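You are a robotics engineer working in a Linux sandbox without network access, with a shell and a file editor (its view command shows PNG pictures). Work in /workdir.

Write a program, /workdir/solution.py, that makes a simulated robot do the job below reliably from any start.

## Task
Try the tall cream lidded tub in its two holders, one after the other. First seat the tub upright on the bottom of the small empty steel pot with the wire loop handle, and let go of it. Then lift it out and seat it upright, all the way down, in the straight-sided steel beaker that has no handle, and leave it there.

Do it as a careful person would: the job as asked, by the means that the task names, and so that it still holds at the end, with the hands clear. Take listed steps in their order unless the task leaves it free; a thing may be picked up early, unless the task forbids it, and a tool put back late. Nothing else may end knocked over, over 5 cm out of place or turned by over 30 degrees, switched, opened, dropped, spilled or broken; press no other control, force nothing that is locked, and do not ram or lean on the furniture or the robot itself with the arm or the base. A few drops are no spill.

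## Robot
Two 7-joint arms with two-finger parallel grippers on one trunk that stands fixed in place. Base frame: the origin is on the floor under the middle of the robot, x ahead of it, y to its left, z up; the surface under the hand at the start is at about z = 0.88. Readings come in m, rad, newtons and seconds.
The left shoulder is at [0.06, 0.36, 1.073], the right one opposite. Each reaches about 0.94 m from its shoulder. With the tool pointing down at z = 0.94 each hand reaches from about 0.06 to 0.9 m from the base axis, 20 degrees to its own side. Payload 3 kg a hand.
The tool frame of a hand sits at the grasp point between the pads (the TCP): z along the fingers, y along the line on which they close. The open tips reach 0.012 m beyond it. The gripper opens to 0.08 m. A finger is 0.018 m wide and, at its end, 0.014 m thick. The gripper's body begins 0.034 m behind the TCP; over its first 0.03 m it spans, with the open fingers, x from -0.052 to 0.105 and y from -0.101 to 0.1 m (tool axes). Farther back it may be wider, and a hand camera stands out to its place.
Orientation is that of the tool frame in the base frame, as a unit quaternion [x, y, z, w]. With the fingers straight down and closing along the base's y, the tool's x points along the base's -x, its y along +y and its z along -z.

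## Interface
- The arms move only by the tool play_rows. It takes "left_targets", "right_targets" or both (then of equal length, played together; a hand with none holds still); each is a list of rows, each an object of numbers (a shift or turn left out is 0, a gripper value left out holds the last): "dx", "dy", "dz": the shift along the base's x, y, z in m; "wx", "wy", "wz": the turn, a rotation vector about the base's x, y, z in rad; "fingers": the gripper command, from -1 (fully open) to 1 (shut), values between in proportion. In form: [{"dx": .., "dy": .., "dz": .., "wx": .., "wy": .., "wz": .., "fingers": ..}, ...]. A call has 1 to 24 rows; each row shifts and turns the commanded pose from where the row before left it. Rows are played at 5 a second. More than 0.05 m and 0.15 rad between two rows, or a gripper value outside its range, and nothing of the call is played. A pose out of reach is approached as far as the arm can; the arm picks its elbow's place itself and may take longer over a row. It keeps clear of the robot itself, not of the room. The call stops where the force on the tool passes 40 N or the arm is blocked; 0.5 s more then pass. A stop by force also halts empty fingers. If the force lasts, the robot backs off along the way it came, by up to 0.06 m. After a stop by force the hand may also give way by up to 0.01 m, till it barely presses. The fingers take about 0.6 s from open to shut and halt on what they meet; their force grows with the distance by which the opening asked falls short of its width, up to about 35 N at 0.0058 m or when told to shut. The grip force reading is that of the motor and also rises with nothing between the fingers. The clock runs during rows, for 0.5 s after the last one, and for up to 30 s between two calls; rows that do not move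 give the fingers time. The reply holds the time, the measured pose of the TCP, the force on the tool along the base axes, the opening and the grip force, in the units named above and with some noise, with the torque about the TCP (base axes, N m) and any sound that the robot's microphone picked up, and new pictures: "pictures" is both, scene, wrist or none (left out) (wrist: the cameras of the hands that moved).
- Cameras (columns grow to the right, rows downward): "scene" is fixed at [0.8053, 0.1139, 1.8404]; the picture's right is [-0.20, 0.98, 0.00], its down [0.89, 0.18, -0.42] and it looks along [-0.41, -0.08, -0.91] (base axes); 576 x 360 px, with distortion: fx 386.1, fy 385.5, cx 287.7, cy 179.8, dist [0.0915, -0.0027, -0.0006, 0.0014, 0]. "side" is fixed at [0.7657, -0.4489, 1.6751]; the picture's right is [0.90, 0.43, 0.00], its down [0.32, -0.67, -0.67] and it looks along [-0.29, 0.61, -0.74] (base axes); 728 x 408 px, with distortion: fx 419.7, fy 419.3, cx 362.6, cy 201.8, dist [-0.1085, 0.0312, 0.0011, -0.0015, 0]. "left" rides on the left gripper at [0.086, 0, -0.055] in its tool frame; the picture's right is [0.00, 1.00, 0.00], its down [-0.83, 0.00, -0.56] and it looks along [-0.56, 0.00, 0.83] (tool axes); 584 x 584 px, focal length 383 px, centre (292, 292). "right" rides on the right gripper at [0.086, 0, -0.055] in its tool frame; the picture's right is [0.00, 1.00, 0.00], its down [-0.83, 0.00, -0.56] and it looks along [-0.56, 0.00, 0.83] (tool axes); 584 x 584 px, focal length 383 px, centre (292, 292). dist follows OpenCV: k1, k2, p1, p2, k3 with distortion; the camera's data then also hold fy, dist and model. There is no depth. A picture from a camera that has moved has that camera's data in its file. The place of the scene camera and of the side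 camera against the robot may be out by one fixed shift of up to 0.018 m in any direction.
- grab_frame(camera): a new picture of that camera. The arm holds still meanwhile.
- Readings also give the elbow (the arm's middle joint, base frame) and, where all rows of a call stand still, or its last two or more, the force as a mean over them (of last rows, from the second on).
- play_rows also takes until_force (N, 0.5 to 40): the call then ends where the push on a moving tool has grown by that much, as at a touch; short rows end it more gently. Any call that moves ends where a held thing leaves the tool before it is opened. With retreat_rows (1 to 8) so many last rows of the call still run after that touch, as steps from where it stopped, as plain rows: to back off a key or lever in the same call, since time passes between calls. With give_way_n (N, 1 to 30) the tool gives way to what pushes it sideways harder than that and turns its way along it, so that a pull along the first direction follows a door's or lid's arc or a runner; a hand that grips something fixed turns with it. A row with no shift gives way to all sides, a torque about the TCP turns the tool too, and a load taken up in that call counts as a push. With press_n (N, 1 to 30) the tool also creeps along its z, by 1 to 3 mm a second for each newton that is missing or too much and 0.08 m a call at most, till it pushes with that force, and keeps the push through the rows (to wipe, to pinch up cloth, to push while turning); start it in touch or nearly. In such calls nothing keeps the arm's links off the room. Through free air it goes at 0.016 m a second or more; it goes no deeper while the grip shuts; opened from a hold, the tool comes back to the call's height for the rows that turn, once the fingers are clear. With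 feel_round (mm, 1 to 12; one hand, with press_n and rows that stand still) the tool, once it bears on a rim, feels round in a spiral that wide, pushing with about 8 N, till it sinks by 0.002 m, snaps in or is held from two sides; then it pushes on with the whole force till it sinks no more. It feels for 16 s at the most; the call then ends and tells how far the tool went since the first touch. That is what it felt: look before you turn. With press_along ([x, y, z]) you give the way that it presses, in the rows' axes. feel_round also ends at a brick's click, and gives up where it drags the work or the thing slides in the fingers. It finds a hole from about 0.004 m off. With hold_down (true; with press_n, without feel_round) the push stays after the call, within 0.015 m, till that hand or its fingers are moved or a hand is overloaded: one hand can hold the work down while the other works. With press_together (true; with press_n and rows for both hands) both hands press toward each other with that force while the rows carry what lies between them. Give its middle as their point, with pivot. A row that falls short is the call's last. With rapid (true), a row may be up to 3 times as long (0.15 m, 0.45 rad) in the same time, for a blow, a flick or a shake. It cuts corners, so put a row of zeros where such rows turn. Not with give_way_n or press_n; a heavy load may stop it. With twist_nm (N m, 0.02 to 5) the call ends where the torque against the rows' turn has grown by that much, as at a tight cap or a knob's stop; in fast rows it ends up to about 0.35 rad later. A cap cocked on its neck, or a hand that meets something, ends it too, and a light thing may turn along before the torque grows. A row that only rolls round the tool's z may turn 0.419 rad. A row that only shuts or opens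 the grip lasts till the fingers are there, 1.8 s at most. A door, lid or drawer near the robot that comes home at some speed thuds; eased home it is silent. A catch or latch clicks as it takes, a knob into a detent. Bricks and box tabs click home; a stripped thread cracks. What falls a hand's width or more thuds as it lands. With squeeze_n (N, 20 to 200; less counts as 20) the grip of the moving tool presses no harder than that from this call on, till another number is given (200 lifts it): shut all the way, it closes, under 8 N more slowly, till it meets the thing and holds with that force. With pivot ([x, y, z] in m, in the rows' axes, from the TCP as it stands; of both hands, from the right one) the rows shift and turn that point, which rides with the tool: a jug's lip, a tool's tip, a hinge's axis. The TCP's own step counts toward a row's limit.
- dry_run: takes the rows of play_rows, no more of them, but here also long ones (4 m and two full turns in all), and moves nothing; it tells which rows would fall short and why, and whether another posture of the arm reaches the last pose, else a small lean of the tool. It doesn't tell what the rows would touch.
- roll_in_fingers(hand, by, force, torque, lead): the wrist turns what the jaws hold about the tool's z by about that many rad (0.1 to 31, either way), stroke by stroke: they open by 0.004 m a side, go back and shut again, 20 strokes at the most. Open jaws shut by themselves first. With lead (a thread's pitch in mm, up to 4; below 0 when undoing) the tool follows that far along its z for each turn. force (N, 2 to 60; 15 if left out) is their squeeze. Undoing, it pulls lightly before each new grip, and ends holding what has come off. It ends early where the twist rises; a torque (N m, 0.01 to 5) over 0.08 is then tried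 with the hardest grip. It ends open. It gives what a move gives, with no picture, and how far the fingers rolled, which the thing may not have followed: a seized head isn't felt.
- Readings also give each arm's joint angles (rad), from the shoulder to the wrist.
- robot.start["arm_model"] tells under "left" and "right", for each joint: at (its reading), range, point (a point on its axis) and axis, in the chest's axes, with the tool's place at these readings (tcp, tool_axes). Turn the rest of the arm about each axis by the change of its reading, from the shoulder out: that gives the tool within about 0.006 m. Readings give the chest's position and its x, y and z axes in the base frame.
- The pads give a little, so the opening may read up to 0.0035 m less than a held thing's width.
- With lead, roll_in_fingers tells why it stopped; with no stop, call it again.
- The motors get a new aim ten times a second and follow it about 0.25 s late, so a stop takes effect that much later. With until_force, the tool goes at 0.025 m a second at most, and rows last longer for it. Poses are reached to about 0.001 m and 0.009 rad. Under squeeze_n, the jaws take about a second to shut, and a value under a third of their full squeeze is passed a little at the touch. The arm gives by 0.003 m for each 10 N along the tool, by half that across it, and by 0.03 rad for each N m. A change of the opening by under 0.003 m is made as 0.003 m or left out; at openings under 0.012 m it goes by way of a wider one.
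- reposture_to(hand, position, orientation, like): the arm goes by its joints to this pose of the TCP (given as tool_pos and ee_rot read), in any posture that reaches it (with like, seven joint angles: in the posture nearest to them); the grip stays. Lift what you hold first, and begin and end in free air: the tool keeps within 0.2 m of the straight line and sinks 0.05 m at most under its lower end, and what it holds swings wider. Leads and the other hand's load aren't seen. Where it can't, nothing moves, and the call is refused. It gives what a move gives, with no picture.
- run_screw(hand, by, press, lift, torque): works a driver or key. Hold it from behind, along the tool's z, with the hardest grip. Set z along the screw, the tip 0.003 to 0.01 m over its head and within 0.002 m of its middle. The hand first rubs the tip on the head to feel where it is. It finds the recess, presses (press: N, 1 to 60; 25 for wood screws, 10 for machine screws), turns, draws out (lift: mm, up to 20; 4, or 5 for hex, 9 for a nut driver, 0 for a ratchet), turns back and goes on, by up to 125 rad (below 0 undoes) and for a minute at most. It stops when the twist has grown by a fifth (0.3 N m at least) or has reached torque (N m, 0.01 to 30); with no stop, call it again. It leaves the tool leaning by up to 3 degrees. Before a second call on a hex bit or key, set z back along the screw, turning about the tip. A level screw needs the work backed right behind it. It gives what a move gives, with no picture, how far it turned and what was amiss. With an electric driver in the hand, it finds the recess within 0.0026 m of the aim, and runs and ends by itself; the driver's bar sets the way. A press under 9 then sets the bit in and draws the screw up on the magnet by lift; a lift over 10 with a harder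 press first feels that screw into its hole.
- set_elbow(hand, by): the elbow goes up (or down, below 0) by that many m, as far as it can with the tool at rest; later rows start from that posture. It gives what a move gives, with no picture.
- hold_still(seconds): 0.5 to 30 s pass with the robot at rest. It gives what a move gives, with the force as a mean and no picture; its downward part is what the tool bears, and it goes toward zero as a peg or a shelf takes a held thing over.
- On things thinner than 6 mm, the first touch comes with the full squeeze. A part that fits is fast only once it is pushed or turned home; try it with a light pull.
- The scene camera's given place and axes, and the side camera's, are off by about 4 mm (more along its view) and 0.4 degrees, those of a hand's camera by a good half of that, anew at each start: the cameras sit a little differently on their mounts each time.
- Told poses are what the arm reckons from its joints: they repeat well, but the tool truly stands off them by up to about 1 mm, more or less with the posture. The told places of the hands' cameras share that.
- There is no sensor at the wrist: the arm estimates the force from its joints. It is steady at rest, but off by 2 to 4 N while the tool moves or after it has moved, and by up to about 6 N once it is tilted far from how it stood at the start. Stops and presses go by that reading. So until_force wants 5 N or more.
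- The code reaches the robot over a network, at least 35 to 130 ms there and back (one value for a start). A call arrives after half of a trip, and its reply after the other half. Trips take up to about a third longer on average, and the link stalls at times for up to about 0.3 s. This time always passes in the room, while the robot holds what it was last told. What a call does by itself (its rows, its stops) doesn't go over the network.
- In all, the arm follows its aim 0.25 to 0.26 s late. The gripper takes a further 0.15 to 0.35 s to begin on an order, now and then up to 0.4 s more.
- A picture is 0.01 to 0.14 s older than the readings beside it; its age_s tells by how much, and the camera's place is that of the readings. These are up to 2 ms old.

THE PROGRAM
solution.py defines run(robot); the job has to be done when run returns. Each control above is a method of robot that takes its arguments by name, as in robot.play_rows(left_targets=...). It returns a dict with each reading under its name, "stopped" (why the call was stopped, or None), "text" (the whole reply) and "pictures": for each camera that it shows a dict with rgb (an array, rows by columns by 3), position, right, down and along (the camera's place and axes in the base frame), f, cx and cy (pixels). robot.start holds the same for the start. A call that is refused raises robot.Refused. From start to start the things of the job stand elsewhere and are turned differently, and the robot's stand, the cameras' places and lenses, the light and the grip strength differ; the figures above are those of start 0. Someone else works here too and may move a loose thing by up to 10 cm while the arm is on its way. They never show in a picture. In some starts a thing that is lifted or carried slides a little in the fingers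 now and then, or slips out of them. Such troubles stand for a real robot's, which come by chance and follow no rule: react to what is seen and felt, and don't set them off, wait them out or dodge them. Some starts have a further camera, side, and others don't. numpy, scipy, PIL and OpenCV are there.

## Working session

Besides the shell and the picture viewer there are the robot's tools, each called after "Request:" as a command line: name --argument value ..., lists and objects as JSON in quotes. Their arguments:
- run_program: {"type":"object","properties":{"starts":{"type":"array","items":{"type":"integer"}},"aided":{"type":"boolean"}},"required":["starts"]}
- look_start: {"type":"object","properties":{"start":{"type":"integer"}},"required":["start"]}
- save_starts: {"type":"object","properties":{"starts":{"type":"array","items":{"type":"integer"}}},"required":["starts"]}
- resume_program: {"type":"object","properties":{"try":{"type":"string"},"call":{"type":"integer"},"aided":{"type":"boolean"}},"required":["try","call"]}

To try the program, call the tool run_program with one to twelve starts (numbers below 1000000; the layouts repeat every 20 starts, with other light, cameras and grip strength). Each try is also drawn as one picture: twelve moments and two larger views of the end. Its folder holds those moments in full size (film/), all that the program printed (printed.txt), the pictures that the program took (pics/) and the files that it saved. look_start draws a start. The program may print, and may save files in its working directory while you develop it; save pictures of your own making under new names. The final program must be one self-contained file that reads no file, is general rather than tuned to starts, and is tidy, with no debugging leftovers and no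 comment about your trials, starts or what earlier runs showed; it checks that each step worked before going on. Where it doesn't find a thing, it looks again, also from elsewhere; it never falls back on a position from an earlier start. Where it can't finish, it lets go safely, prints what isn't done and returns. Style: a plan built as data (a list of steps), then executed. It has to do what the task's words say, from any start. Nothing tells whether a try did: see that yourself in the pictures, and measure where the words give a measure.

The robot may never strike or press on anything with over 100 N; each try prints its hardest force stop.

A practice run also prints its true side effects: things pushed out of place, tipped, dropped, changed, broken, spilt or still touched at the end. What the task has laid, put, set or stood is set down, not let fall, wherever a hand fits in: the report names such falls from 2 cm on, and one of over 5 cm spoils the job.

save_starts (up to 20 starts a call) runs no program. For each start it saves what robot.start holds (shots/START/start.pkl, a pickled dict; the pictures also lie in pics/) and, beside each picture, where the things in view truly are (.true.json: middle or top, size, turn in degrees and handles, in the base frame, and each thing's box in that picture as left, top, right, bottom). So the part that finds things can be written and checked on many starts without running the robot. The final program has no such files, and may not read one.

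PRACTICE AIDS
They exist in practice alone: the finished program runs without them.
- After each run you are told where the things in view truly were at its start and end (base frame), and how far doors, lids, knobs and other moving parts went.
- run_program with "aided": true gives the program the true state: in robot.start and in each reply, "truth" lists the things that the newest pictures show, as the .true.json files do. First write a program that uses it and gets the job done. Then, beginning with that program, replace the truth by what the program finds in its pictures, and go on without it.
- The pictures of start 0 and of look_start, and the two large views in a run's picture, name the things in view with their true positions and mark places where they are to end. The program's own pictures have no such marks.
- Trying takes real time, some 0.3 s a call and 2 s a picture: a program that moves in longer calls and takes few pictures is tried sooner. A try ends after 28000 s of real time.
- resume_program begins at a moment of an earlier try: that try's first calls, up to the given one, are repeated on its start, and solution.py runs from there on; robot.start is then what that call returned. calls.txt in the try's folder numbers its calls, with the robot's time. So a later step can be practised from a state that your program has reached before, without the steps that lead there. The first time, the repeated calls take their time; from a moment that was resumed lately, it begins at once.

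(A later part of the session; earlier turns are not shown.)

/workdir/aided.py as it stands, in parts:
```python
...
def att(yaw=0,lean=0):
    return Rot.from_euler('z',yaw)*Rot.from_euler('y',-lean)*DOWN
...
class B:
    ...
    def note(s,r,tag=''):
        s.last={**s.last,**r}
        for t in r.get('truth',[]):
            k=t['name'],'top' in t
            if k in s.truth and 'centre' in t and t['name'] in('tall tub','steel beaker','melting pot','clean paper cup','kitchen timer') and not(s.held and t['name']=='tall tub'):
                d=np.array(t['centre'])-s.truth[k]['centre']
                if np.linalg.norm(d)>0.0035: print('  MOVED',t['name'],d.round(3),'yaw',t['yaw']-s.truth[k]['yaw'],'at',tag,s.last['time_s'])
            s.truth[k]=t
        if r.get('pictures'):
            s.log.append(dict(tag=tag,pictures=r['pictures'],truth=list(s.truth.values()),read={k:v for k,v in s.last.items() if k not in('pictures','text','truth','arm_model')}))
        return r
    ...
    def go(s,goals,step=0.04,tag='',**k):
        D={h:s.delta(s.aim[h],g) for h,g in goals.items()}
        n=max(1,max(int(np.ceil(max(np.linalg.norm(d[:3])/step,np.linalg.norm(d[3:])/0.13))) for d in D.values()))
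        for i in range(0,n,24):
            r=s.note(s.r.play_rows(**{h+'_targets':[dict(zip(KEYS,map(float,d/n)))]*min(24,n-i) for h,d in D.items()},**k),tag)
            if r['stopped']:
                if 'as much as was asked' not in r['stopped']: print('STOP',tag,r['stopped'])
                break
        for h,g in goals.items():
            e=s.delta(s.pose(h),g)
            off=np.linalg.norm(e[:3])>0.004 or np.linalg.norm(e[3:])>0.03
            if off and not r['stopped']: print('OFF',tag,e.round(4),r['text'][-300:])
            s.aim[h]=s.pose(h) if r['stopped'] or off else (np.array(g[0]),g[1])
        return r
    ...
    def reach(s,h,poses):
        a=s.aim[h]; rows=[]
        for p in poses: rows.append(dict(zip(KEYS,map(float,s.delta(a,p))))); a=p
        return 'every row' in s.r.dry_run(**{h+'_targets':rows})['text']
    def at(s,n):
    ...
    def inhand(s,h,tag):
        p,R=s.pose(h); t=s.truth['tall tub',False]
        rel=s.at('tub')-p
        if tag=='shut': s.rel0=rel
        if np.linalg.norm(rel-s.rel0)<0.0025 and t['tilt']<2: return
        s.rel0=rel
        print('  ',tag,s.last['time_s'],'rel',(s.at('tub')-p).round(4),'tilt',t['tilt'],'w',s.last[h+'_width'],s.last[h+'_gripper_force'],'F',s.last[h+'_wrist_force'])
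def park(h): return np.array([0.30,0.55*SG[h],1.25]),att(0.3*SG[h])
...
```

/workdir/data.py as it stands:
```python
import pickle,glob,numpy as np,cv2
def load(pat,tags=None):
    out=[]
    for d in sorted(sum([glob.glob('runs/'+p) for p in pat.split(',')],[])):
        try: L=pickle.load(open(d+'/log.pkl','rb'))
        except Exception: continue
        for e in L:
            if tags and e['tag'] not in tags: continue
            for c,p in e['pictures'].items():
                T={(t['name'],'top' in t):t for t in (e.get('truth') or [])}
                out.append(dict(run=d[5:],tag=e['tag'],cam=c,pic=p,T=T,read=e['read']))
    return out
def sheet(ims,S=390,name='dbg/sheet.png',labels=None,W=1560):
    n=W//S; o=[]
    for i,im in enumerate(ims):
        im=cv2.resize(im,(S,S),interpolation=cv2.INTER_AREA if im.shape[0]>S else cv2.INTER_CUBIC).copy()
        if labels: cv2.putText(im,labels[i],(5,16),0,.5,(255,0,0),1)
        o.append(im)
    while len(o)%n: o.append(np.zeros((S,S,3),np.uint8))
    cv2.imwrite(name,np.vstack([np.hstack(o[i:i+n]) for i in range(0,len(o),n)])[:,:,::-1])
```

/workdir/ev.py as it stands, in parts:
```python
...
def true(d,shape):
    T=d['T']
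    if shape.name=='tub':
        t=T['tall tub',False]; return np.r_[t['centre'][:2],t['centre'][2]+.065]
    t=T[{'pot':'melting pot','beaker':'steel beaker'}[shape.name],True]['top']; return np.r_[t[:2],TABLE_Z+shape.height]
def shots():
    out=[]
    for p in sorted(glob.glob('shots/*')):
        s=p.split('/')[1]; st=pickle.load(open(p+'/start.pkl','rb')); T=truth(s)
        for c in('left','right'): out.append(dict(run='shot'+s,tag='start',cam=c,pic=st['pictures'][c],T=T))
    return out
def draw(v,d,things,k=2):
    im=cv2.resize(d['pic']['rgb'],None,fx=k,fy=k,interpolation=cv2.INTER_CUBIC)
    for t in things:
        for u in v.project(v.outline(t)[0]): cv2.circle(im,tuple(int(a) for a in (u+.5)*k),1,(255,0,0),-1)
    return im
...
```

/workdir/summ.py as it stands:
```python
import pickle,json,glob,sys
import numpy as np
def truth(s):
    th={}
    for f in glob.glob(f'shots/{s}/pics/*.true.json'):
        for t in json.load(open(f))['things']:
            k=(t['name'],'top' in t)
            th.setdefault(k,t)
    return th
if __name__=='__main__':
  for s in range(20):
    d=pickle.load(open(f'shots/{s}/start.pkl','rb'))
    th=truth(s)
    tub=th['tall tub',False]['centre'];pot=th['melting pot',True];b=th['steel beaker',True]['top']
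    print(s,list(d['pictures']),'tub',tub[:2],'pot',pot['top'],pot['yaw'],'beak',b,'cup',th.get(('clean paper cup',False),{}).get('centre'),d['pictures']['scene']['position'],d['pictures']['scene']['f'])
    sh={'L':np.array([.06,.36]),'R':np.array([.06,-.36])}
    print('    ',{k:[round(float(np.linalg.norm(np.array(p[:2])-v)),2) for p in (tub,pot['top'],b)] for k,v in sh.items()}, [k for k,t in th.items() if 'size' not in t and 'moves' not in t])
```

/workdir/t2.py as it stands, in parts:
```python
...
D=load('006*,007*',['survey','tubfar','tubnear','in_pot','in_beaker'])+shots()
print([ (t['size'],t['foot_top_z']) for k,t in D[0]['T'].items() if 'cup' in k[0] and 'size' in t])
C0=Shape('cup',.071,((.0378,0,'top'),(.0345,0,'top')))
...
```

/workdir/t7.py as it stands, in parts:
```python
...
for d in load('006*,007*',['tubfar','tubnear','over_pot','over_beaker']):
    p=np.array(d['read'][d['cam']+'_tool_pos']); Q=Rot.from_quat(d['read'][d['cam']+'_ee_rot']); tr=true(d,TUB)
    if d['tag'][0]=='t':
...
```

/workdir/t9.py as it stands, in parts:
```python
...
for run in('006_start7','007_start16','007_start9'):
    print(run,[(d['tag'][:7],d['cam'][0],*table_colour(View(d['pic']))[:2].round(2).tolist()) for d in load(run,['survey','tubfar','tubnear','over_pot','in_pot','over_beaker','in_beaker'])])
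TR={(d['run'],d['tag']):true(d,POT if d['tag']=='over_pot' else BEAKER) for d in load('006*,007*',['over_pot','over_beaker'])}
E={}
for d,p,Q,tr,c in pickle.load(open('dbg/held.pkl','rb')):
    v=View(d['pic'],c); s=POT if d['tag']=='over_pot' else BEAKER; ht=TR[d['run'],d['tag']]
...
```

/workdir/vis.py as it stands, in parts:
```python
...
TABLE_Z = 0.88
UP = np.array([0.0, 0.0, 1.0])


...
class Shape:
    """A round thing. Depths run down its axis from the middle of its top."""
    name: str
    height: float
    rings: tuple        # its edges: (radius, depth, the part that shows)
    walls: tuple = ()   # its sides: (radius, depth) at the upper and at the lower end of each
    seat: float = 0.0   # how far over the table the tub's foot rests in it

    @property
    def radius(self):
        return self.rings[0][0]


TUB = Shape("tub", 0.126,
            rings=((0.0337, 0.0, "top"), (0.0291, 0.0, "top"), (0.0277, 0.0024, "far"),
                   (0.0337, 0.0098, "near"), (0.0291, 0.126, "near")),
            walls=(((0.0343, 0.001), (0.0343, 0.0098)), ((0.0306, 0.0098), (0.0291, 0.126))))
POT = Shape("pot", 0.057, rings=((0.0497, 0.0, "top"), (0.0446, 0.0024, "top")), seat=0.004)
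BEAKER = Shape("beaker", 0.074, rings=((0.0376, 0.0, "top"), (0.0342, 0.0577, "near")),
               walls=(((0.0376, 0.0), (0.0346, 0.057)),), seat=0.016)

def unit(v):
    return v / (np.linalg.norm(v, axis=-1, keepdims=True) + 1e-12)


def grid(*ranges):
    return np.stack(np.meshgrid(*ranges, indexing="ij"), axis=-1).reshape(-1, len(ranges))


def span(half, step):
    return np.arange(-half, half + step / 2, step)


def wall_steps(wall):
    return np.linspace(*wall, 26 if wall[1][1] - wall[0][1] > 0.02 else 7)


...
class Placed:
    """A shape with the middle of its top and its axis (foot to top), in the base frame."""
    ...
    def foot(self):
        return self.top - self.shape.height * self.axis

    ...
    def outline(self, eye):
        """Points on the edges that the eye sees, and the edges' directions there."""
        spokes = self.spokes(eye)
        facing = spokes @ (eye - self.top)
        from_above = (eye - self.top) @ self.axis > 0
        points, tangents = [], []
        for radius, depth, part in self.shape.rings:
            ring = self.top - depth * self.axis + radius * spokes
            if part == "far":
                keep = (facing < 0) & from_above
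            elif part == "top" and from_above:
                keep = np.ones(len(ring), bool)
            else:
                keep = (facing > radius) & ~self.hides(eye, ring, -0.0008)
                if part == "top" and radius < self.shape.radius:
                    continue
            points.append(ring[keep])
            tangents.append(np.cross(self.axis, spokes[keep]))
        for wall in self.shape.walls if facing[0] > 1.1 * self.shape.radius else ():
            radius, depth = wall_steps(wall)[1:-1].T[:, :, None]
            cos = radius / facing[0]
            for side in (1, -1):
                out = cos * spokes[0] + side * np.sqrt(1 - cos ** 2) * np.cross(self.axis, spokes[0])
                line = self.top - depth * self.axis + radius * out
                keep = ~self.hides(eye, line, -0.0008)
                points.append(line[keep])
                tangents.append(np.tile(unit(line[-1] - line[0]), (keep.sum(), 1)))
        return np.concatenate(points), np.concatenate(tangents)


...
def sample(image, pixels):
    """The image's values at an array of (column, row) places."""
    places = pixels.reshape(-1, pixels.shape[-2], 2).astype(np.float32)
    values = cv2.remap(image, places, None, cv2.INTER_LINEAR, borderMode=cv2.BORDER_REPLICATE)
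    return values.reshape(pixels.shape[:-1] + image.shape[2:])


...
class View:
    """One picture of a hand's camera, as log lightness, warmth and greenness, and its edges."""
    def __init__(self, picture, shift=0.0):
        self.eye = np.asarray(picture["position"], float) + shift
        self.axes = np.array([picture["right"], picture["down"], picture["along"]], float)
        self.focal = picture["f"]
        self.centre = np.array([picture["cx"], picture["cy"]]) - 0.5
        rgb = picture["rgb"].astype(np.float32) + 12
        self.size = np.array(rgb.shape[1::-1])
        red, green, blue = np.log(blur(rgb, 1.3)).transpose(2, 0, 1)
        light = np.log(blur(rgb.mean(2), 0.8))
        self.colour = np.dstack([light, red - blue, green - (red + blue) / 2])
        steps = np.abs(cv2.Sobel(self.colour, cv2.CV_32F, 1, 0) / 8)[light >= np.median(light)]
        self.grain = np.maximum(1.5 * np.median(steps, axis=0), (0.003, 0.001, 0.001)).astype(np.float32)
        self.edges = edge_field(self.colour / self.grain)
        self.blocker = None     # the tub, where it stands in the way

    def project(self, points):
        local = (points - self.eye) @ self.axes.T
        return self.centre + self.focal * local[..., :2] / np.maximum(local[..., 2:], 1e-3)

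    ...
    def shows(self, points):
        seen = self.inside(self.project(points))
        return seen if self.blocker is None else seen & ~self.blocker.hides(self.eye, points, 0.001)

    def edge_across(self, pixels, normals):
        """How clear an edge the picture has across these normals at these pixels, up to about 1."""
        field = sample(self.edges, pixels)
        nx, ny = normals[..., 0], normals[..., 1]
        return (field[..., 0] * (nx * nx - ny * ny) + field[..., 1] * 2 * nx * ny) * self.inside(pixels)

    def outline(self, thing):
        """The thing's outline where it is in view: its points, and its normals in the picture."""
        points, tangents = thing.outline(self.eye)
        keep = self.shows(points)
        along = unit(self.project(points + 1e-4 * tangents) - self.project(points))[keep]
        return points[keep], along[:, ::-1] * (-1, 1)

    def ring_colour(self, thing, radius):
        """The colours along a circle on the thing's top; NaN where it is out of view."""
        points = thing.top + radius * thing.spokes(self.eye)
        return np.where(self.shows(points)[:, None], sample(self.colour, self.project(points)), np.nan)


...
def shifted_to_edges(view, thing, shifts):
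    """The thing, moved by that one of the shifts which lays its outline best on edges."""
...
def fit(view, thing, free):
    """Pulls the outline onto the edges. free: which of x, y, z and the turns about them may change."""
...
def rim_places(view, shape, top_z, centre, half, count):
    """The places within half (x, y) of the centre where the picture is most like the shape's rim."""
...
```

```bash
cd /workdir; python - <<'E'
from summ import truth
import numpy as np,pickle
for s in (0,7,13):
    print([(k[0],t['centre'][:2],t['foot_top_z'][1]) for k,t in truth(s).items() if 'foot_top_z' in t and t['foot_top_z'][1]>.955])
P=np.array([[*pickle.load(open(f'shots/{s}/start.pkl','rb'))[h+'_tool_pos']] for s in range(40) for h in('left','right')])
print(P[::2].min(0),P[::2].max(0),P[1::2].min(0),P[1::2].max(0))
s=open('vis.py').read()
s=s.replace("""    seat: float = 0.0   # how far over the table the tub's foot rests in it
""","""    seat: float = 0.0   # how far over the table the tub's foot rests in it
    looks: tuple = ()   # the ranges of its top's lightness and warmth, and of its rim's shine
""")
s=s.replace("""((0.0306, 0.0098), (0.0291, 0.126))))""","""((0.0306, 0.0098), (0.0291, 0.126))),
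            looks=((-0.2, 0.3), (0.08, 0.15), (-0.05, 0.2)))""")
s=s.replace("""POT = Shape("pot", 0.057, rings=((0.0497, 0.0, "top"), (0.0446, 0.0024, "top")), seat=0.004)""",
"""POT = Shape("pot", 0.057, seat=0.004,
            rings=((0.0497, 0.0, "top"), (0.0446, 0.0024, "top")),
            looks=((-1.3, -0.5), (0.1, 0.28), (0.02, 0.5)))""")
s=s.replace("""BEAKER = Shape("beaker", 0.074, rings=((0.0376, 0.0, "top"), (0.0342, 0.0577, "near")),
               walls=(((0.0376, 0.0), (0.0346, 0.057)),), seat=0.016)""",
"""BEAKER = Shape("beaker", 0.074, seat=0.016,
               rings=((0.0376, 0.0, "top"), (0.0342, 0.0577, "near")),
               walls=(((0.0376, 0.0), (0.0346, 0.057)),),
               looks=((-1.2, -0.65), (0.01, 0.075), (-0.05, 0.02)))""")
s=s.replace("self.blocker = None     # the tub, where it stands in the way","self.blocker = None     # a thing that stands in the way")
s=s.replace("""UP = np.array([0.0, 0.0, 1.0])
""","""TABLE_MIDDLE = np.array([0.53, 0.0, TABLE_Z])
UP = np.array([0.0, 0.0, 1.0])
""")
s=s.replace("""def wall_steps(""","""def apart(a, b):
    \"\"\"How far apart two points are, seen from above.\"\"\"
    return np.linalg.norm(a[:2] - b[:2])


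def wall_steps(""")
open('vis.py','w').write(s)
E
cat > fnd.py <<'E'
from vis import *


# ---------------------------------------------------------------- finding

LIKELY, SURE = 0.55, 0.68


def table_colour(view):
    """The colour of the bare table: the lighter part of what shows of its middle."""
    points = TABLE_MIDDLE + grid(span(0.14, 0.01), span(0.5, 0.01), [0.0])
    colours = sample(view.colour, view.project(points))[view.shows(points)]
    if len(colours) < 50:
        colours = view.colour[::8, ::8].reshape(-1, 3)
    return np.median(colours[colours[:, 0] >= np.median(colours[:, 0])], axis=0)


def likeness(view, thing):
    """The thing's support, less for each way in which its looks are not those of its shape."""
    radius = thing.shape.radius
    face = np.vstack([view.ring_colour(thing, part * radius) for part in (0.65, 0.75, 0.85)])
    rim = np.array([view.ring_colour(thing, radius + off)[:, 0] for off in np.linspace(-0.006, 0.003, 10)])
    shine = rim[1:-1].max(0) - np.maximum(rim[0], rim[-1])
    if np.isfinite(shine).mean() < 0.35 or np.isnan(face).all():
        return 0.0
    looks = np.append((np.nanmedian(face, axis=0) - table_colour(view))[:2], np.nanmedian(shine))
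    return thing.support - np.abs(looks - np.clip(looks, *np.transpose(thing.shape.looks))) @ (0.5, 3, 2)


def find(view, shape, centre, half, taken=()):
    """The shape where it stands within half (x, y) of the centre and off the taken places, or None."""
    found = []
    for level in (0.0, POT.seat, BEAKER.seat) if shape is TUB else (0.0,):
        for place in rim_places(view, shape, TABLE_Z + level + shape.height, centre, half, 5):
            thing = fit(view, Placed(shape, place, UP), range(3))
            if thing.support < LIKELY or any(apart(thing.top, other) < 0.05 for other in taken):
                continue
            if abs(thing.top[2] - place[2]) < 0.015:
                thing.support = likeness(view, thing)
                found.append(thing)
    return max((thing for thing in found if thing.support >= LIKELY), key=support_of, default=None)


def support_of(thing):
    return thing.support if thing else 0.0


def find_held(view, expected, pivot, hinge):
    """The tub between the fingers, or None. It may have slid down, or swung about the hinge."""
    shifts = grid(span(0.005, 0.001), span(0.002, 0.001)) @ np.array([np.cross(hinge, expected.axis), hinge])
    turns = Rot.from_rotvec(span(0.3, 0.03)[:, None] * hinge)
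    fits = []
    for slide in np.arange(-0.002, 0.015, 0.002):
        top = expected.top - slide * expected.axis - pivot
        swung = (Placed(TUB, pivot + turn.apply(top), turn.apply(expected.axis)) for turn in turns)
        fits.append(fit(view, max((shifted_to_edges(view, tub, shifts) for tub in swung), key=support_of),
                        range(6)))
    best = max(fits, key=lambda tub: (tub.support - 0.45) * len(view.outline(tub)[0]))
    return best if best.support >= LIKELY else None


def bare_spot(view):
    """The spot near the table's middle with the most room round it, or None."""
    pitch = 0.002
    xs, ys = span(0.17, pitch), span(0.27, pitch)
    bare = np.ones((len(xs), len(ys)), bool)
    for height in (0.0, 0.06):
        points = (TABLE_MIDDLE + grid(xs, ys, [height])).reshape(len(xs), len(ys), 3)
        off = np.abs(sample(view.colour, view.project(points)) - table_colour(view))
        bare &= np.all(off < (0.35, 0.05, 0.04), axis=-1) & np.array([view.shows(line) for line in points])
    room = pitch * cv2.distanceTransform(np.pad(bare, 1).astype(np.uint8), cv2.DIST_L2, 5)[1:-1, 1:-1].ravel()
    spots = grid(xs, ys, [0.0])
    best = np.argmax(np.minimum(room, 0.06) - 0.05 * np.linalg.norm(spots, axis=1))
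    return TABLE_MIDDLE + spots[best] if room[best] > 0.04 else None
E
cat > ev5.py <<'E'
from ev import *
from fnd import *
import sys
np.set_printoptions(suppress=True,linewidth=200)
D=(load('006*,007*',['survey','tubfar'])+shots())[int(sys.argv[1])::2]
S={}
for d in D:
    v=View(d['pic']); taken=[]
    for s in (TUB,POT,BEAKER):
        try: tr=true(d,s)
        except KeyError: tr=np.array([9,9,9.])
        t=find(v,s,(.58,0),(.28,.6),taken if s is BEAKER else ())
        if s is POT and t: taken=[t.top]
        vis=np.mean(np.isfinite(v.ring_colour(Placed(s,tr,UP),s.radius)[:,0]))
        if t and apart(t.top,tr)>.015: print('FALSE',s.name,d['run'],d['tag'],d['cam'],round(t.support,2),t.top.round(3),tr)
        elif t: S.setdefault(s.name,[]).append(t.support)
        elif vis>.7: print('miss',s.name,d['run'],d['tag'],d['cam'],round(vis,2),v.project(tr).round())
for k,a in S.items(): print(k,len(a),np.percentile(a,[0,5,25,50]).round(2))
E
export OMP_NUM_THREADS=1; (python ev5.py 0 > dbg/a.txt &  python ev5.py 1 > dbg/b.txt; wait); cat dbg/a.txt dbg/b.txt
```

```text
[('tall tub', [0.717, 0.026], 1.002), ('tall tub lid', [0.717, 0.026], 1.006)]
[('tall tub', [0.538, -0.296], 1.002), ('tall tub lid', [0.538, -0.296], 1.006), ('used wick tab', [0.89, 0.023], 0.96), ('cut wick end', [0.896, 0.037], 0.957), ('fragrance bottle cap', [0.874, 0.294], 0.972)]
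[('tall tub', [0.618, -0.179], 1.002), ('tall tub lid', [0.618, -0.179], 1.006), ('fragrance bottle cap', [0.812, 0.272], 0.972), ('chopstick', [0.872, -0.067], 1.003)]
[0.4452 0.0782 1.1788] [0.6447 0.36   1.2743] [ 0.4548 -0.3877  1.1677] [ 0.653  -0.0983  1.2737]
miss tub 006_start0 survey left 1.0 [144. 397.]
miss beaker 007_start16 survey left 1.0 [ 68. 301.]
miss beaker 007_start19 survey left 1.0 [134. 356.]
miss tub shot0 start left 1.0 [ 48. 331.]
miss pot shot27 start left 1.0 [254. 279.]
pot 45 [0.58 0.66 0.81 0.91]
tub 21 [0.69 0.72 0.81 0.87]
beaker 34 [0.72 0.77 0.8  0.83]
miss tub 006_start0 survey right 1.0 [481. 400.]
miss pot 006_start7 survey left 1.0 [228. 380.]
miss beaker 006_start7 survey left 0.72 [ 21. 334.]
miss pot 007_start15 survey left 1.0 [270. 357.]
miss tub shot0 start right 0.89 [546. 393.]
FALSE beaker shot34 start right 0.79 [ 0.658 -0.137  0.951] [9. 9. 9.]
beaker 48 [0.73 0.76 0.79 0.82]
pot 11 [0.63 0.63 0.75 0.85]
tub 48 [0.76 0.77 0.83 0.9 ]
```

```bash
cd /workdir; cat > t1.py <<'E'
from ev import *
from fnd import *
W={('007_start16','survey','left'):BEAKER,('007_start19','survey','left'):BEAKER,('006_start7','survey','left'):POT,('007_start15','survey','left'):POT,('shot27','start','left'):POT,('007_start12','tubfar','left'):BEAKER,('006_start7','survey','right'):POT,('shot7','start','left'):POT}
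ims=[];L=[]
for d in load('006*,007*',['survey','tubfar'])+shots():
    s=W.get((d['run'],d['tag'],d['cam']))
    if not s: continue
    v=View(d['pic']); tr=true(d,s)
    ts=sorted((fit(v,Placed(s,p,UP),range(3)) for p in rim_places(v,s,tr[2],tr[:2],(.02,.02),3)),key=lambda t:-t.support)
    print(d['run'],d['tag'],d['cam'],[((t.top-tr).round(4).tolist(),round(float(t.support),2),round(float(likeness(v,t)),2)) for t in ts])
    im=draw(v,d,ts[:1],4); u=(v.project(tr-[0,0,.02])*4).astype(int); 
    im=cv2.getRectSubPix(im,(500,500),(float(u[0]),float(u[1]))); ims.append(im); L.append(d['run']+d['tag']+d['cam'])
sheet(ims,labels=L)
E
python t1.py
```

```text
006_start7 survey left [([-0.0064, 0.0044, 0.0064], 0.53, 0.5)]
006_start7 survey right [([-0.0078, -0.0075, 0.014], 0.67, 0.67), ([-0.0012, -0.0039, -0.0263], 0.22, 0.13), ([-0.0247, -0.0341, 0.0202], 0.16, 0.09)]
007_start12 tubfar left [([0.0038, -0.0043, -0.0081], 0.91, 0.91)]
007_start15 survey left [([-0.0003, 0.0027, -0.0001], 0.54, 0.54)]
007_start16 survey left [([0.0099, -0.0104, -0.0153], 0.86, 0.84)]
007_start19 survey left [([0.0082, -0.0036, -0.0165], 0.78, 0.78), ([-0.0008, 0.0028, 0.0199], 0.34, 0.34)]
shot27 start left [([-0.0068, 0.0029, 0.0154], 0.66, 0.66), ([0.0144, 0.0024, -0.0008], 0.39, 0.18)]
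shot7 start left [([-0.01, 0.0019, 0.0065], 0.59, 0.59)]
```

View /workdir/dbg/sheet.png

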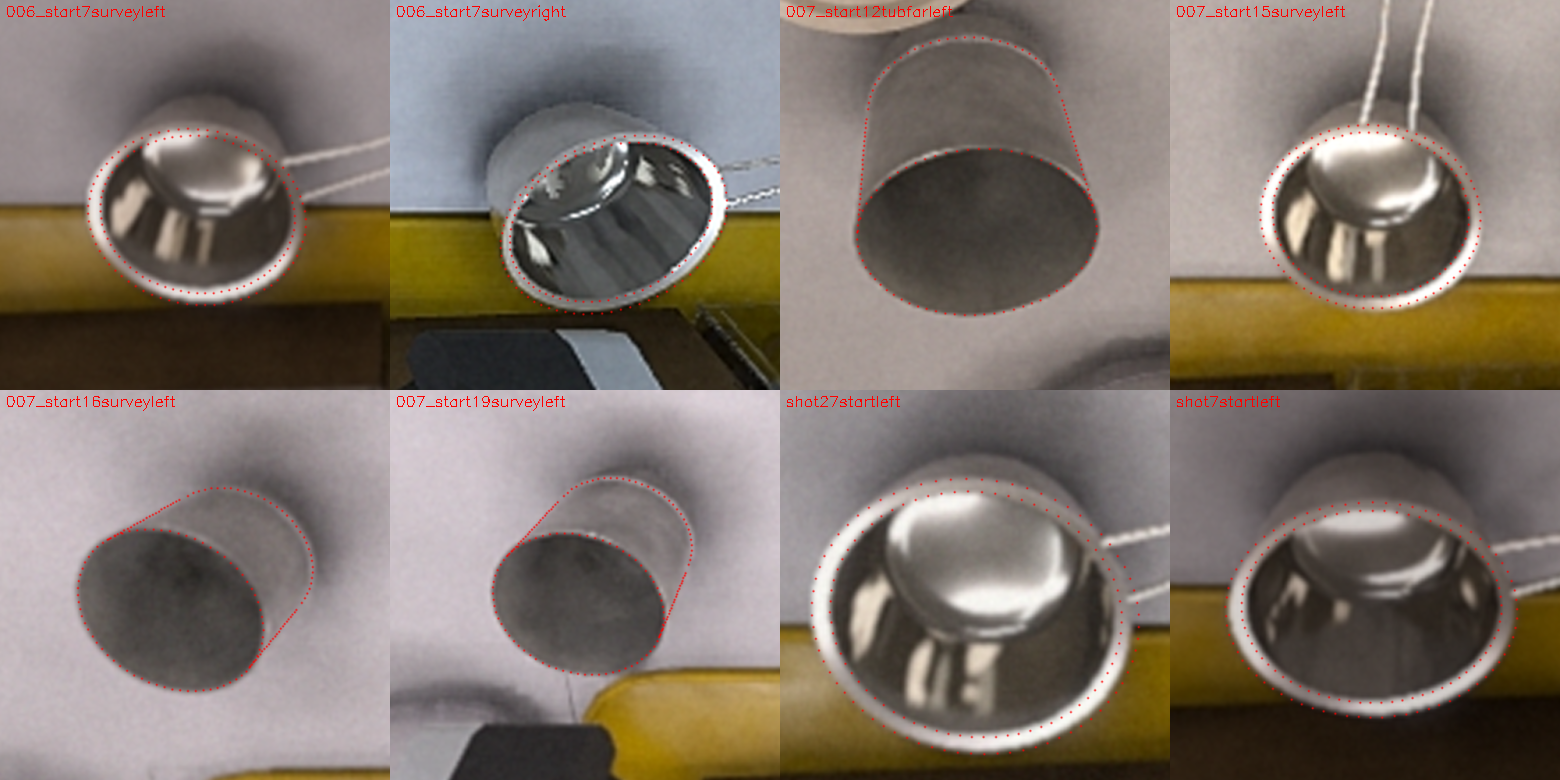

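```bash
cd /workdir; python - <<'E'
s=open('vis.py').read()
s=s.replace("""    seat: float = 0.0 ""","""    lip: float = 0.0    # the radius of a rolled rim, whose two sides are its first two rings
    seat: float = 0.0 """)
s=s.replace("""        for radius, depth, part in self.shape.rings:
            ring = self.top - depth * self.axis + radius * spokes
""","""        for radius, depth, part in self.shape.rings:
            ring = self.top - depth * self.axis + radius * spokes
            sideways = unit(np.cross(np.cross(self.axis, spokes), eye - ring))
            ring += (sideways - spokes) * self.shape.lip * (1 if radius == self.shape.radius else -1)
""")
open('vis.py','w').write(s)
E
cat > t10.py <<'E'
from ev import *
from fnd import *
np.set_printoptions(suppress=True,linewidth=200)
H=pickle.load(open('dbg/held.pkl','rb'))
C={d['run']:Q.inv().apply(c) for d,p,Q,tr,c in H}
cam={d['run']:d['cam'] for d in load('006*,007*',['tubfar'])}
L=[]
for d in load('006*,007*',['survey','tubfar','over_pot']):
    if d['cam']!=cam[d['run']]: continue
    p=np.array(d['read'][d['cam']+'_tool_pos']); Q=Rot.from_quat(d['read'][d['cam']+'_ee_rot']); tr=true(d,POT)
    v=View(d['pic'],Q.apply(C[d['run']])); u=v.project(tr)
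    if not(40<u[0]<544 and 40<u[1]<390): continue
    if d['tag']=='over_pot': v.blocker=find_held(v,Placed(TUB,p+[0,0,.024],UP),p,Q.apply([0,1,0]))
    ob=np.arctan2(apart(v.eye,tr),v.eye[2]-tr[2]); L.append((v,tr,ob,d['tag']))
print(len(L),np.round([np.degrees(l[2]) for l in L]))
def ev(x,full=False):
    s=Shape('pot',.057,((x[0],x[1],'top'),(x[2],x[3],'top')),lip=x[4]); o=[]
    for v,tr,ob,tag in L:
        t=fit(v,shifted_to_edges(v,Placed(s,tr,UP),grid(span(.003,.001),span(.003,.001),[0.])),(0,1))
        pts,n=v.outline(t); o.append((t.support,v.edge_across(v.project(pts),n).mean(),(t.top-tr)[:2]@unit((tr-v.eye)[:2])*1e3,ob,tag=='over_pot'))
    o=np.array(o,float)
    if full: print('  x',x,[(k,o[m,:3].mean(0).round(2),o[m,0].min().round(2)) for k,m in(('hover',o[:,4]==1),('slant',(o[:,3]>.5)&(o[:,4]==0)),('top',(o[:,3]<=.5)&(o[:,4]==0)))])
    return o[:,1].mean()-.03*abs(o[o[:,4]==1,2].mean())
x=np.array([.0497,0,.0446,.0024,0]); ev(x,1)
x=np.array([.0497,.001,.0446,.0024,.0015]); b=ev(x)
for st in(.001,.0005,.0005,.00025,.00025):
    for i in range(5):
        for sg in(1,-1):
            y=x.copy(); y[i]+=sg*st; e=ev(y)
            if e>b: b,x=e,y; break
ev(x,1)
E
time python t10.py
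```

```text
29 [24. 23. 23. 25. 23. 23. 38. 28. 22.  4. 23. 14. 22. 32. 25. 21. 23. 35. 23. 27. 23. 21. 23. 34. 26. 22. 40. 23. 22.]
  x [0.0497 0.     0.0446 0.0024 0.    ] [('hover', array([ 0.94,  0.91, -0.81]), np.float64(0.91)), ('slant', array([ 0.68,  0.64, -0.82]), np.float64(0.5)), ('top', array([ 0.8 ,  0.74, -1.32]), np.float64(0.61))]
  x [0.0497  0.00125 0.0446  0.0029  0.0015 ] [('hover', array([ 0.95,  0.92, -0.68]), np.float64(0.86)), ('slant', array([ 0.69,  0.64, -0.15]), np.float64(0.48)), ('top', array([ 0.8 ,  0.74, -1.04]), np.float64(0.64))]
real	0m31.569s
user	0m28.996s
sys	0m0.414s
```

```bash
cd /workdir; python - <<'E'
s=open('vis.py').read()
s=s.replace("""    lip: float = 0.0    # the radius of a rolled rim, whose two sides are its first two rings
""","")
s=s.replace("""            sideways = unit(np.cross(np.cross(self.axis, spokes), eye - ring))
            ring += (sideways - spokes) * self.shape.lip * (1 if radius == self.shape.radius else -1)
""","")
open('vis.py','w').write(s)
s=open('fnd.py').read()
s=s.replace("LIKELY, SURE = 0.55, 0.68","LIKELY, SURE = 0.48, 0.62     # the support from which a find counts, and from which it is acted on")
s=s.replace("if abs(thing.top[2] - place[2]) < 0.015:","if abs(thing.top[2] - place[2]) < 0.06 * (view.eye[2] - place[2]):")
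open('fnd.py','w').write(s)
E
cat > ctl.py <<'E'
from fnd import *


# ---------------------------------------------------------------- the arms

OPEN, LOOSE, SHUT = -1.0, -0.62, 1.0
TRAVEL_Z = 1.09         # the TCP's height at which fingers and tub pass over all on the table
TOUCH_N = 6.0
ROW_KEYS = ("dx", "dy", "dz", "wx", "wy", "wz")


class Setback(Exception):
    """A step did not work out."""


@dataclass
class Pose:
    position: np.ndarray
    turn: Rot

    def way_to(self, other):
        return np.append(other.position - self.position, (other.turn * self.turn.inv()).as_rotvec())

    def to_base(self, thing):
        return Placed(thing.shape, self.position + self.turn.apply(thing.top), self.turn.apply(thing.axis))

    def to_tool(self, thing):
        back = self.turn.inv()
        return Placed(thing.shape, back.apply(thing.top - self.position), back.apply(thing.axis))


def pointing_down(heading, lean=0.0):
    """Fingers down, the camera behind them as seen along the heading, their tips leaning ahead."""
    return Rot.from_euler("ZY", [heading, np.pi - lean])


def grip_depth(lean):
    """How far under the lid's top the TCP goes: pads below the lid, palm clear above it."""
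    return 0.025 - 0.015 * lean


def as_row(way):
    return dict(zip(ROW_KEYS, map(float, way)))


class Arm:
    """One arm with its gripper and its camera."""

    def __init__(self, robot, side):
        self.robot, self.side = robot, side
        self.sign = 1 if side == "left" else -1
        self.shoulder = np.array([0.06, 0.36 * self.sign])
        self.reading = robot.start
        self.camera_shift = np.zeros(3)     # from the camera's told place to its true one, in tool axes
        self.calibrated = False
        self.load = None                    # the held tub, in the tool frame

    @property
    def pose(self):
        return Pose(np.array(self.reading[self.side + "_tool_pos"]),
                    Rot.from_quat(self.reading[self.side + "_ee_rot"]))

    @property
    def tub(self):
        return self.pose.to_base(self.load)

    def heading_to(self, point):
        return np.arctan2(*(point[:2] - self.shoulder)[::-1])

    def over(self, point, height, lean):
        return Pose(np.append(point[:2], height), pointing_down(self.heading_to(point), lean))

    def reaches(self, poses):
        rows = [as_row(a.way_to(b)) for a, b in zip([self.pose] + poses, poses)]
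        return "every row" in self.robot.dry_run(**{self.side + "_targets": rows})["text"]

    def play(self, rows, **options):
        """Plays the rows. Returns why they were stopped, or None."""
        self.reading = self.robot.play_rows(**{self.side + "_targets": rows}, **options)
        return self.reading["stopped"]

    def go(self, way, step, **options):
        count = int(max(np.linalg.norm(way[:3]) / step, np.linalg.norm(way[3:]) / 0.13)) + 1
        for done in range(0, count, 24):
            stopped = self.play([as_row(way / count)] * min(24, count - done), **options)
            if stopped:
                return stopped
        return None

    def move(self, goal, step=0.04):
        for _ in range(2):
            stopped = self.go(self.pose.way_to(goal), step)
            if stopped:
                raise Setback(f"the {self.side} arm was stopped: {stopped}")
            miss = self.pose.way_to(goal)
            if np.linalg.norm(miss[:3]) < 0.004 and np.linalg.norm(miss[3:]) < 0.03:
                return
        raise Setback(f"the {self.side} arm does not reach {goal.position.round(2)}")

    def sink(self, depth, step, force=TOUCH_N):
        """Goes straight down by the depth, or till it touches. Returns whether it touched."""
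        return bool(self.go(np.append(-depth * UP, np.zeros(3)), step, until_force=force))

    def rise(self):
        pose = self.pose
        if pose.position[2] < TRAVEL_Z - 0.005:
            self.move(Pose(np.append(pose.position[:2], TRAVEL_Z), pose.turn), step=0.02)

    def park(self):
        place = Pose(np.array([0.3, 0.55 * self.sign, 1.25]), pointing_down(0.3 * self.sign))
        if apart(self.pose.position, place.position) > 0.02:
            self.rise()
            self.move(place)

    def grip(self, fingers):
        self.play([{"fingers": fingers}, {}])

    def holds_tub(self):
        """Whether the fingers are shut on something as wide as the tub; a slack grip is renewed."""
        if self.reading[self.side + "_gripper_force"] < 10:
            self.grip(SHUT)
        return 0.054 < self.reading[self.side + "_width"] < 0.066

    def look(self):
        self.reading = self.robot.grab_frame(camera=self.side)
        return View(self.reading["pictures"][self.side], self.pose.turn.apply(self.camera_shift))

    def tub_at_fingers(self, view, expected):
        pose = self.pose
        return find_held(view, expected, pose.position, pose.turn.apply([0, 1, 0]))

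    def look_past_load(self, holder=None):
        """Looks how the tub lies in the hand now, in the holder if one is given. Returns the view."""
        if not self.holds_tub():
            raise Setback("the tub has slipped out of the fingers")
        view = self.look()
        view.blocker = holder
        tub = self.tub_at_fingers(view, self.tub)
        if not tub:
            raise Setback("the tub does not show between the fingers")
        self.load = self.pose.to_tool(tub)
        view.blocker = tub
        return view

    def carrying(self, point, height=0.11):
        """The pose in which the held tub hangs upright, with its foot that high over the table at the point."""
        turn = Rot.align_vectors([UP], [self.tub.axis])[0] * self.pose.turn
        fingers = turn.apply([0, 1, 0])
        turn = Rot.from_euler("z", self.heading_to(point) - np.arctan2(-fingers[0], fingers[1])) * turn
        return Pose(np.append(point[:2], TABLE_Z + height) - turn.apply(self.load.foot), turn)

    def lower_load(self, level, force=TOUCH_N):
        """Lowers the tub toward that height over the table, till it touches. Returns whether it did."""
        return self.sink(self.tub.foot[2] - TABLE_Z - level + 0.008, 0.005, force)

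    def release(self):
        """Opens. Where the lid has come to lie on the pads, they first drop clear of it."""
        slid = 0.021 - (self.tub.top[2] - self.pose.position[2])
        self.grip(LOOSE)
        self.load = None
        if slid > 0.003:
            self.sink(slid, 0.005)
        self.grip(OPEN)


# ---------------------------------------------------------------- the job

LEANS = (0.0, 0.13, 0.26)   # a hand that leans ahead reaches farther
NEAR_BY = (0.13, 0.13)
VIEWPOINTS = ((0.53, 0.21, 1.32), (0.53, -0.21, 1.32), (0.63, 0.08, 1.24), (0.63, -0.2, 1.24),
              (0.6, 0.38, 1.24), (0.6, -0.42, 1.24), (0.45, 0.1, 1.24), (0.45, -0.1, 1.24))


class Job:
    def __init__(self, robot):
        self.left, self.right = Arm(robot, "left"), Arm(robot, "right")
        self.arm = self.left    # the one at work
        self.things = {}        # for each shape, where it was last seen

    def other(self, arm):
        return self.right if arm is self.left else self.left

    def find(self, view, shape, centre, half):
        taken = [self.things[POT].top] if shape is BEAKER and POT in self.things else []
        return find(view, shape, centre, half, taken)

    def sight(self, view, shape):
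        """Finds the thing afresh near where it was. Returns it, or None."""
        thing = self.find(view, shape, self.things[shape].top, NEAR_BY)
        if support_of(thing) < SURE:
            return None
        self.things[shape] = thing
        return thing

    def holder_round(self, tub):
        holders = (self.things.get(shape) for shape in (POT, BEAKER))
        return next((holder for holder in holders if holder and apart(holder.top, tub.top) < 0.03), None)

    def survey(self, holder):
        """Looks from one viewpoint after another till the tub and the holder are known."""
        for number, point in enumerate(map(np.array, VIEWPOINTS)):
            if number != 1 and all(support_of(self.things.get(shape)) >= SURE for shape in (TUB, holder)):
                return
            arm = self.left if point[1] > 0 else self.right
            if apart(self.other(arm).pose.position, point) < 0.4:
                self.other(arm).park()
            arm.move(Pose(point, pointing_down(0.0, -0.17)))
            view = arm.look()
            for shape in (TUB, POT, BEAKER):
                thing = self.find(view, shape, (0.58, 0.0), (0.28, 0.6))
                if support_of(thing) > support_of(self.things.get(shape)):
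                    self.things[shape] = thing
        for shape in (TUB, holder):
            if shape not in self.things:
                raise Setback(f"no standing {shape.name} is to be seen")

    def choose_arm(self, holder):
        """Picks the arm and the lean that reach the tub and the holder, or else the table's middle."""
        tub = self.things[TUB].top
        for goal in (self.things[holder].top, TABLE_MIDDLE):
            arm = min(self.left, self.right, key=lambda arm: max(apart(arm.shoulder, p) for p in (tub, goal)))
            self.other(arm).park()
            for lean in LEANS:
                if arm.reaches([arm.over(point, TRAVEL_Z + 0.02, lean) for point in (tub, goal)]):
                    return arm, lean
        raise Setback("no arm reaches the tub")

    def home_in(self, pose_for):
        """Goes to a pose that depends on the tub's place, till the tub is seen to be there."""
        for _ in range(3):
            before = self.things[TUB]
            self.arm.move(pose_for(before.top))
            tub = self.sight(self.arm.look(), TUB)
            if not tub:
                raise Setback("the tub is not where it was")
            if apart(tub.top, before.top) < 0.02:
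                return tub
        raise Setback("the tub does not stay in one place")

    def calibrate(self, lean):
        """Sees the tub twice with a quarter roll between, which tells how far off the camera sits."""
        arm, slopes, seen = self.arm, [], []
        for roll in (np.pi / 2, 0.0):
            turn = pointing_down(arm.heading_to(self.things[TUB].top), lean) * Rot.from_euler("z", roll)
            tub = self.home_in(lambda top: Pose(top - turn.apply([0, 0, 0.14]), turn))
            holder = self.holder_round(tub)
            slopes.append(np.hstack([np.eye(3)[:, :2], -arm.pose.turn.as_matrix()]))
            seen.append(tub.top - UP * (TABLE_Z + TUB.height + (holder.shape.seat if holder else 0.0)))
        shift = arm.camera_shift + np.linalg.lstsq(np.vstack(slopes), np.hstack(seen), rcond=None)[0][2:]
        if np.linalg.norm(shift) > 0.014:
            raise Setback("two looks at the tub do not agree")
        arm.camera_shift, arm.calibrated = shift, True

    def take_tub(self, holder):
        self.arm, lean = self.choose_arm(holder)
        arm = self.arm
        if not arm.calibrated:
            self.calibrate(lean)
        tub = self.home_in(lambda top: arm.over(top, top[2] + 0.05, lean))
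        arm.move(arm.over(tub.top, tub.top[2] + 0.03, lean))
        if arm.sink(arm.pose.position[2] - tub.top[2] + grip_depth(lean), 0.01):
            raise Setback("the hand touched something on its way down")
        view = arm.look()
        view.blocker = self.holder_round(tub)
        tub = arm.tub_at_fingers(view, tub)
        if not tub or apart(tub.top, arm.pose.position) > 0.006:
            raise Setback("the tub is not between the fingers")
        arm.grip(SHUT)
        if not arm.holds_tub():
            raise Setback("the fingers did not shut on the tub")
        arm.load = arm.pose.to_tool(tub)
        arm.rise()
        arm.look_past_load()

    def look_round_for(self, holder):
        """Looks for a holder that has left its place from either side, past the held tub."""
        arm, point = self.arm, self.things[holder].top
        ahead = unit(np.append(point[:2] - arm.shoulder, 0.0))
        for side in (arm.sign, -arm.sign):
            arm.move(arm.carrying(point + 0.14 * side * np.cross(UP, ahead) - 0.05 * ahead, 0.22), step=0.025)
            if self.sight(arm.look_past_load(), holder):
                return
        raise Setback(f"the {holder.name} is not where it was")

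    def line_up(self, holder):
        """Brings the tub upright over the holder, till one picture shows the two in line."""
        arm = self.arm
        for _ in range(7):
            arm.move(arm.carrying(self.things[holder].top), step=0.025)
            seen = self.sight(arm.look_past_load(), holder)
            if not seen:
                self.look_round_for(holder)
            elif apart(seen.top, arm.tub.foot) < 0.0012 and arm.tub.tilt < 0.015:
                return
        raise Setback(f"the tub does not come in line with the {holder.name}")

    def sits_in(self, view, tub, holder):
        """Whether the view shows the tub upright and all the way down in the holder."""
        view.blocker = tub
        seen = fit(view, shifted_to_edges(view, self.things[holder], grid(*[span(0.006, 0.001)] * 2, [0.0])),
                   range(2))
        return (seen.support > LIKELY and apart(seen.top, tub.top) < 0.008 and tub.tilt < 0.06
                and abs(tub.foot[2] - TABLE_Z - holder.seat) < 0.003)

    def seat_tub(self, holder):
        arm = self.arm
        for force in (TOUCH_N, TOUCH_N + 2, TOUCH_N + 4):
            self.line_up(holder)
            touched = arm.lower_load(holder.seat, force)
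            view = arm.look_past_load(self.things[holder])
            if touched and self.sits_in(view, arm.tub, holder):
                self.things[TUB] = arm.tub
                return
            arm.rise()
        raise Setback(f"the tub does not go down to the bottom of the {holder.name}")

    def let_go(self, holder):
        self.arm.release()
        self.arm.rise()
        view = self.arm.look()
        tub = self.sight(view, TUB)
        if not tub or not self.sits_in(view, tub, holder):
            raise Setback(f"the tub does not stand in the {holder.name}")

    def set_aside(self):
        """Stands the held tub on a bare spot of the table that both arms reach."""
        arm = self.arm
        arm.rise()
        for side in (0.0, 0.12, -0.12):
            arm.move(arm.carrying(TABLE_MIDDLE + (0.06, side, 0.0), 0.25), step=0.025)
            spot = bare_spot(arm.look_past_load())
            if spot is not None:
                arm.move(arm.carrying(spot), step=0.025)
                arm.lower_load(0.0)
                arm.release()
                return
        raise Setback("there is no room to set the tub down")

    def recover(self):
        """Gets back to empty hands in free air, and forgets what it knew."""
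        arm = self.arm
        if arm.load and arm.holds_tub():
            self.set_aside()
        else:
            arm.grip(OPEN)
        arm.load, arm.calibrated = None, False
        arm.rise()
        self.things.clear()

    def stand_clear(self, _):
        self.arm.park()


@dataclass
class Step:
    text: str
    action: object
    holder: Shape


PLAN = [
    Step("find the tub and the pot", Job.survey, POT),
    Step("take the tub", Job.take_tub, POT),
    Step("seat the tub on the bottom of the pot", Job.seat_tub, POT),
    Step("let go of the tub in the pot", Job.let_go, POT),
    Step("find the tub and the beaker", Job.survey, BEAKER),
    Step("lift the tub out of the pot", Job.take_tub, BEAKER),
    Step("seat the tub all the way down in the beaker", Job.seat_tub, BEAKER),
    Step("let go of the tub in the beaker", Job.let_go, BEAKER),
    Step("move the hand clear", Job.stand_clear, None),
]
MOST_SETBACKS = 8


def run(robot):
    """Works through the plan. After a setback it frees the hand and begins anew on that holder."""
    job, index, setbacks, upset = Job(robot), 0, 0, False
    while index < len(PLAN) and setbacks < MOST_SETBACKS:
        step = PLAN[index]
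        try:
            if upset:
                job.recover()
                upset = False
            step.action(job, step.holder)
            index += 1
        except (Setback, robot.Refused) as trouble:
            print(f"Could not {step.text}: {trouble}.")
            index = next(number for number, first in enumerate(PLAN) if first.holder is step.holder)
            setbacks, upset = setbacks + 1, True
    if index == len(PLAN):
        print("Done: the tub stood in the pot and now stands in the beaker.")
        return
    try:
        job.recover()
        job.stand_clear(None)
    except (Setback, robot.Refused) as trouble:
        print(f"Could not free the hand: {trouble}.")
    print("Not done: " + "; ".join(step.text for step in PLAN[index:]) + ".")
E
cat > dev.py <<'E'


# ================= dev harness
import os, pickle
_run = run
class Spy:
    def __init__(s, robot):
        s._r, s.start, s.Refused, s.truth, s.t = robot, robot.start, robot.Refused, {}, 0
        s.note(robot.start); s.log = []
    def note(s, r):
        s.t = r.get('time_s', s.t)
        for t in r.get('truth') or []:
            k = t['name'], 'top' in t
            if k in s.truth and 'centre' in t and t['name'] in ('steel beaker', 'melting pot', 'clean paper cup', 'kitchen timer') + (() if JOB[0].arm.load else ('tall tub',)):
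                d = np.array(t['centre']) - s.truth[k]['centre']
                if np.linalg.norm(d[:2]) > 0.004: print('  MOVED', t['name'], d.round(3), s.t)
            s.truth[k] = t
        return r
    def __getattr__(s, n):
        def f(**k):
            r = s.note(getattr(s._r, n)(**k))
            if n == 'grab_frame':
                import sys
                fr = sys._getframe(2); tag = fr.f_code.co_name + '<' + fr.f_back.f_code.co_name
                a = JOB[0].left if k['camera'] == 'left' else JOB[0].right
                s.log.append(dict(tag=tag, pictures=r['pictures'], truth=list(s.truth.values()), shift=a.camera_shift, read={k: v for k, v in r.items() if k not in ('pictures', 'text', 'truth')}))
            HOOK(s, n, k, r)
            return r
        return f
JOB = []; NOTES = []
def HOOK(s, n, k, r): pass
_init = Job.__init__
def _i(self, robot): _init(self, robot); JOB[:] = [self]; self.spy = robot
Job.__init__ = _i
def wrap(cls, name, fmt):
    g = getattr(cls, name)
    def f(self, *a, **k):
        r = g(self, *a, **k); t = fmt(self, r, *a, **k)
        if t: NOTES.append(t)
        return r
    setattr(cls, name, f)
mm = lambda v: ','.join('%.1f' % x for x in np.ravel(v) * 1e3)
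wrap(Job, 'calibrate', lambda s, r, lean: 'cal(%s)' % mm(s.arm.camera_shift))
wrap(Job, 'choose_arm', lambda s, r, h: '| %s%.2f' % (r[0].side[0], r[1]))
wrap(Job, 'sight', lambda s, r, v, sh: '%s%d' % (sh.name[0], 100 * support_of(r)))
wrap(Arm, 'tub_at_fingers', lambda s, r, v, e: 'h%d/%d/%d' % (100 * r.support, round(1e3 * (r.top[2] - s.pose.position[2])), round(np.degrees(r.tilt))) if r else 'hNone')
def _sits(s, r, view, tub, holder):
    seen = fit(view, shifted_to_edges(view, s.things[holder], grid(*[span(0.006, 0.001)] * 2, [0.0])), range(2))
    return 'SIT%s(%d %s)' % ('' if r else '-NO', 100 * seen.support, mm([apart(seen.top, tub.top), tub.foot[2] - TABLE_Z - holder.seat]))
wrap(Job, 'sits_in', _sits)
def run(robot):
    spy = Spy(robot)
    try: _run(spy)
    finally:
        print(' '.join(NOTES)); pickle.dump(spy.log, open('log.pkl', 'wb'))
E
cat > build.py <<'E'
import sys
head='''"""Seats the tall tub in the steel pot, lets go, then lifts it out and seats it in the steel beaker.

The things are found with the hands' cameras, by laying their round outlines on a picture's edges.
"""
'''
s=head+open('vis.py').read().rstrip()+'\n'+''.join(open(f).read().split('\n',1)[1].rstrip()+'\n' for f in('fnd.py','ctl.py'))
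for f in sys.argv[1:]: s+=open(f).read()
open('solution.py','w').write(s)
E
python build.py dev.py; python -c "
import solution as s, numpy as np
from aided import att
print((s.pointing_down(.3,.2)*att(.3,.2).inv()).magnitude())"; wc -l solution.py
```

```text
3.394577268254522e-16
788 solution.py
```

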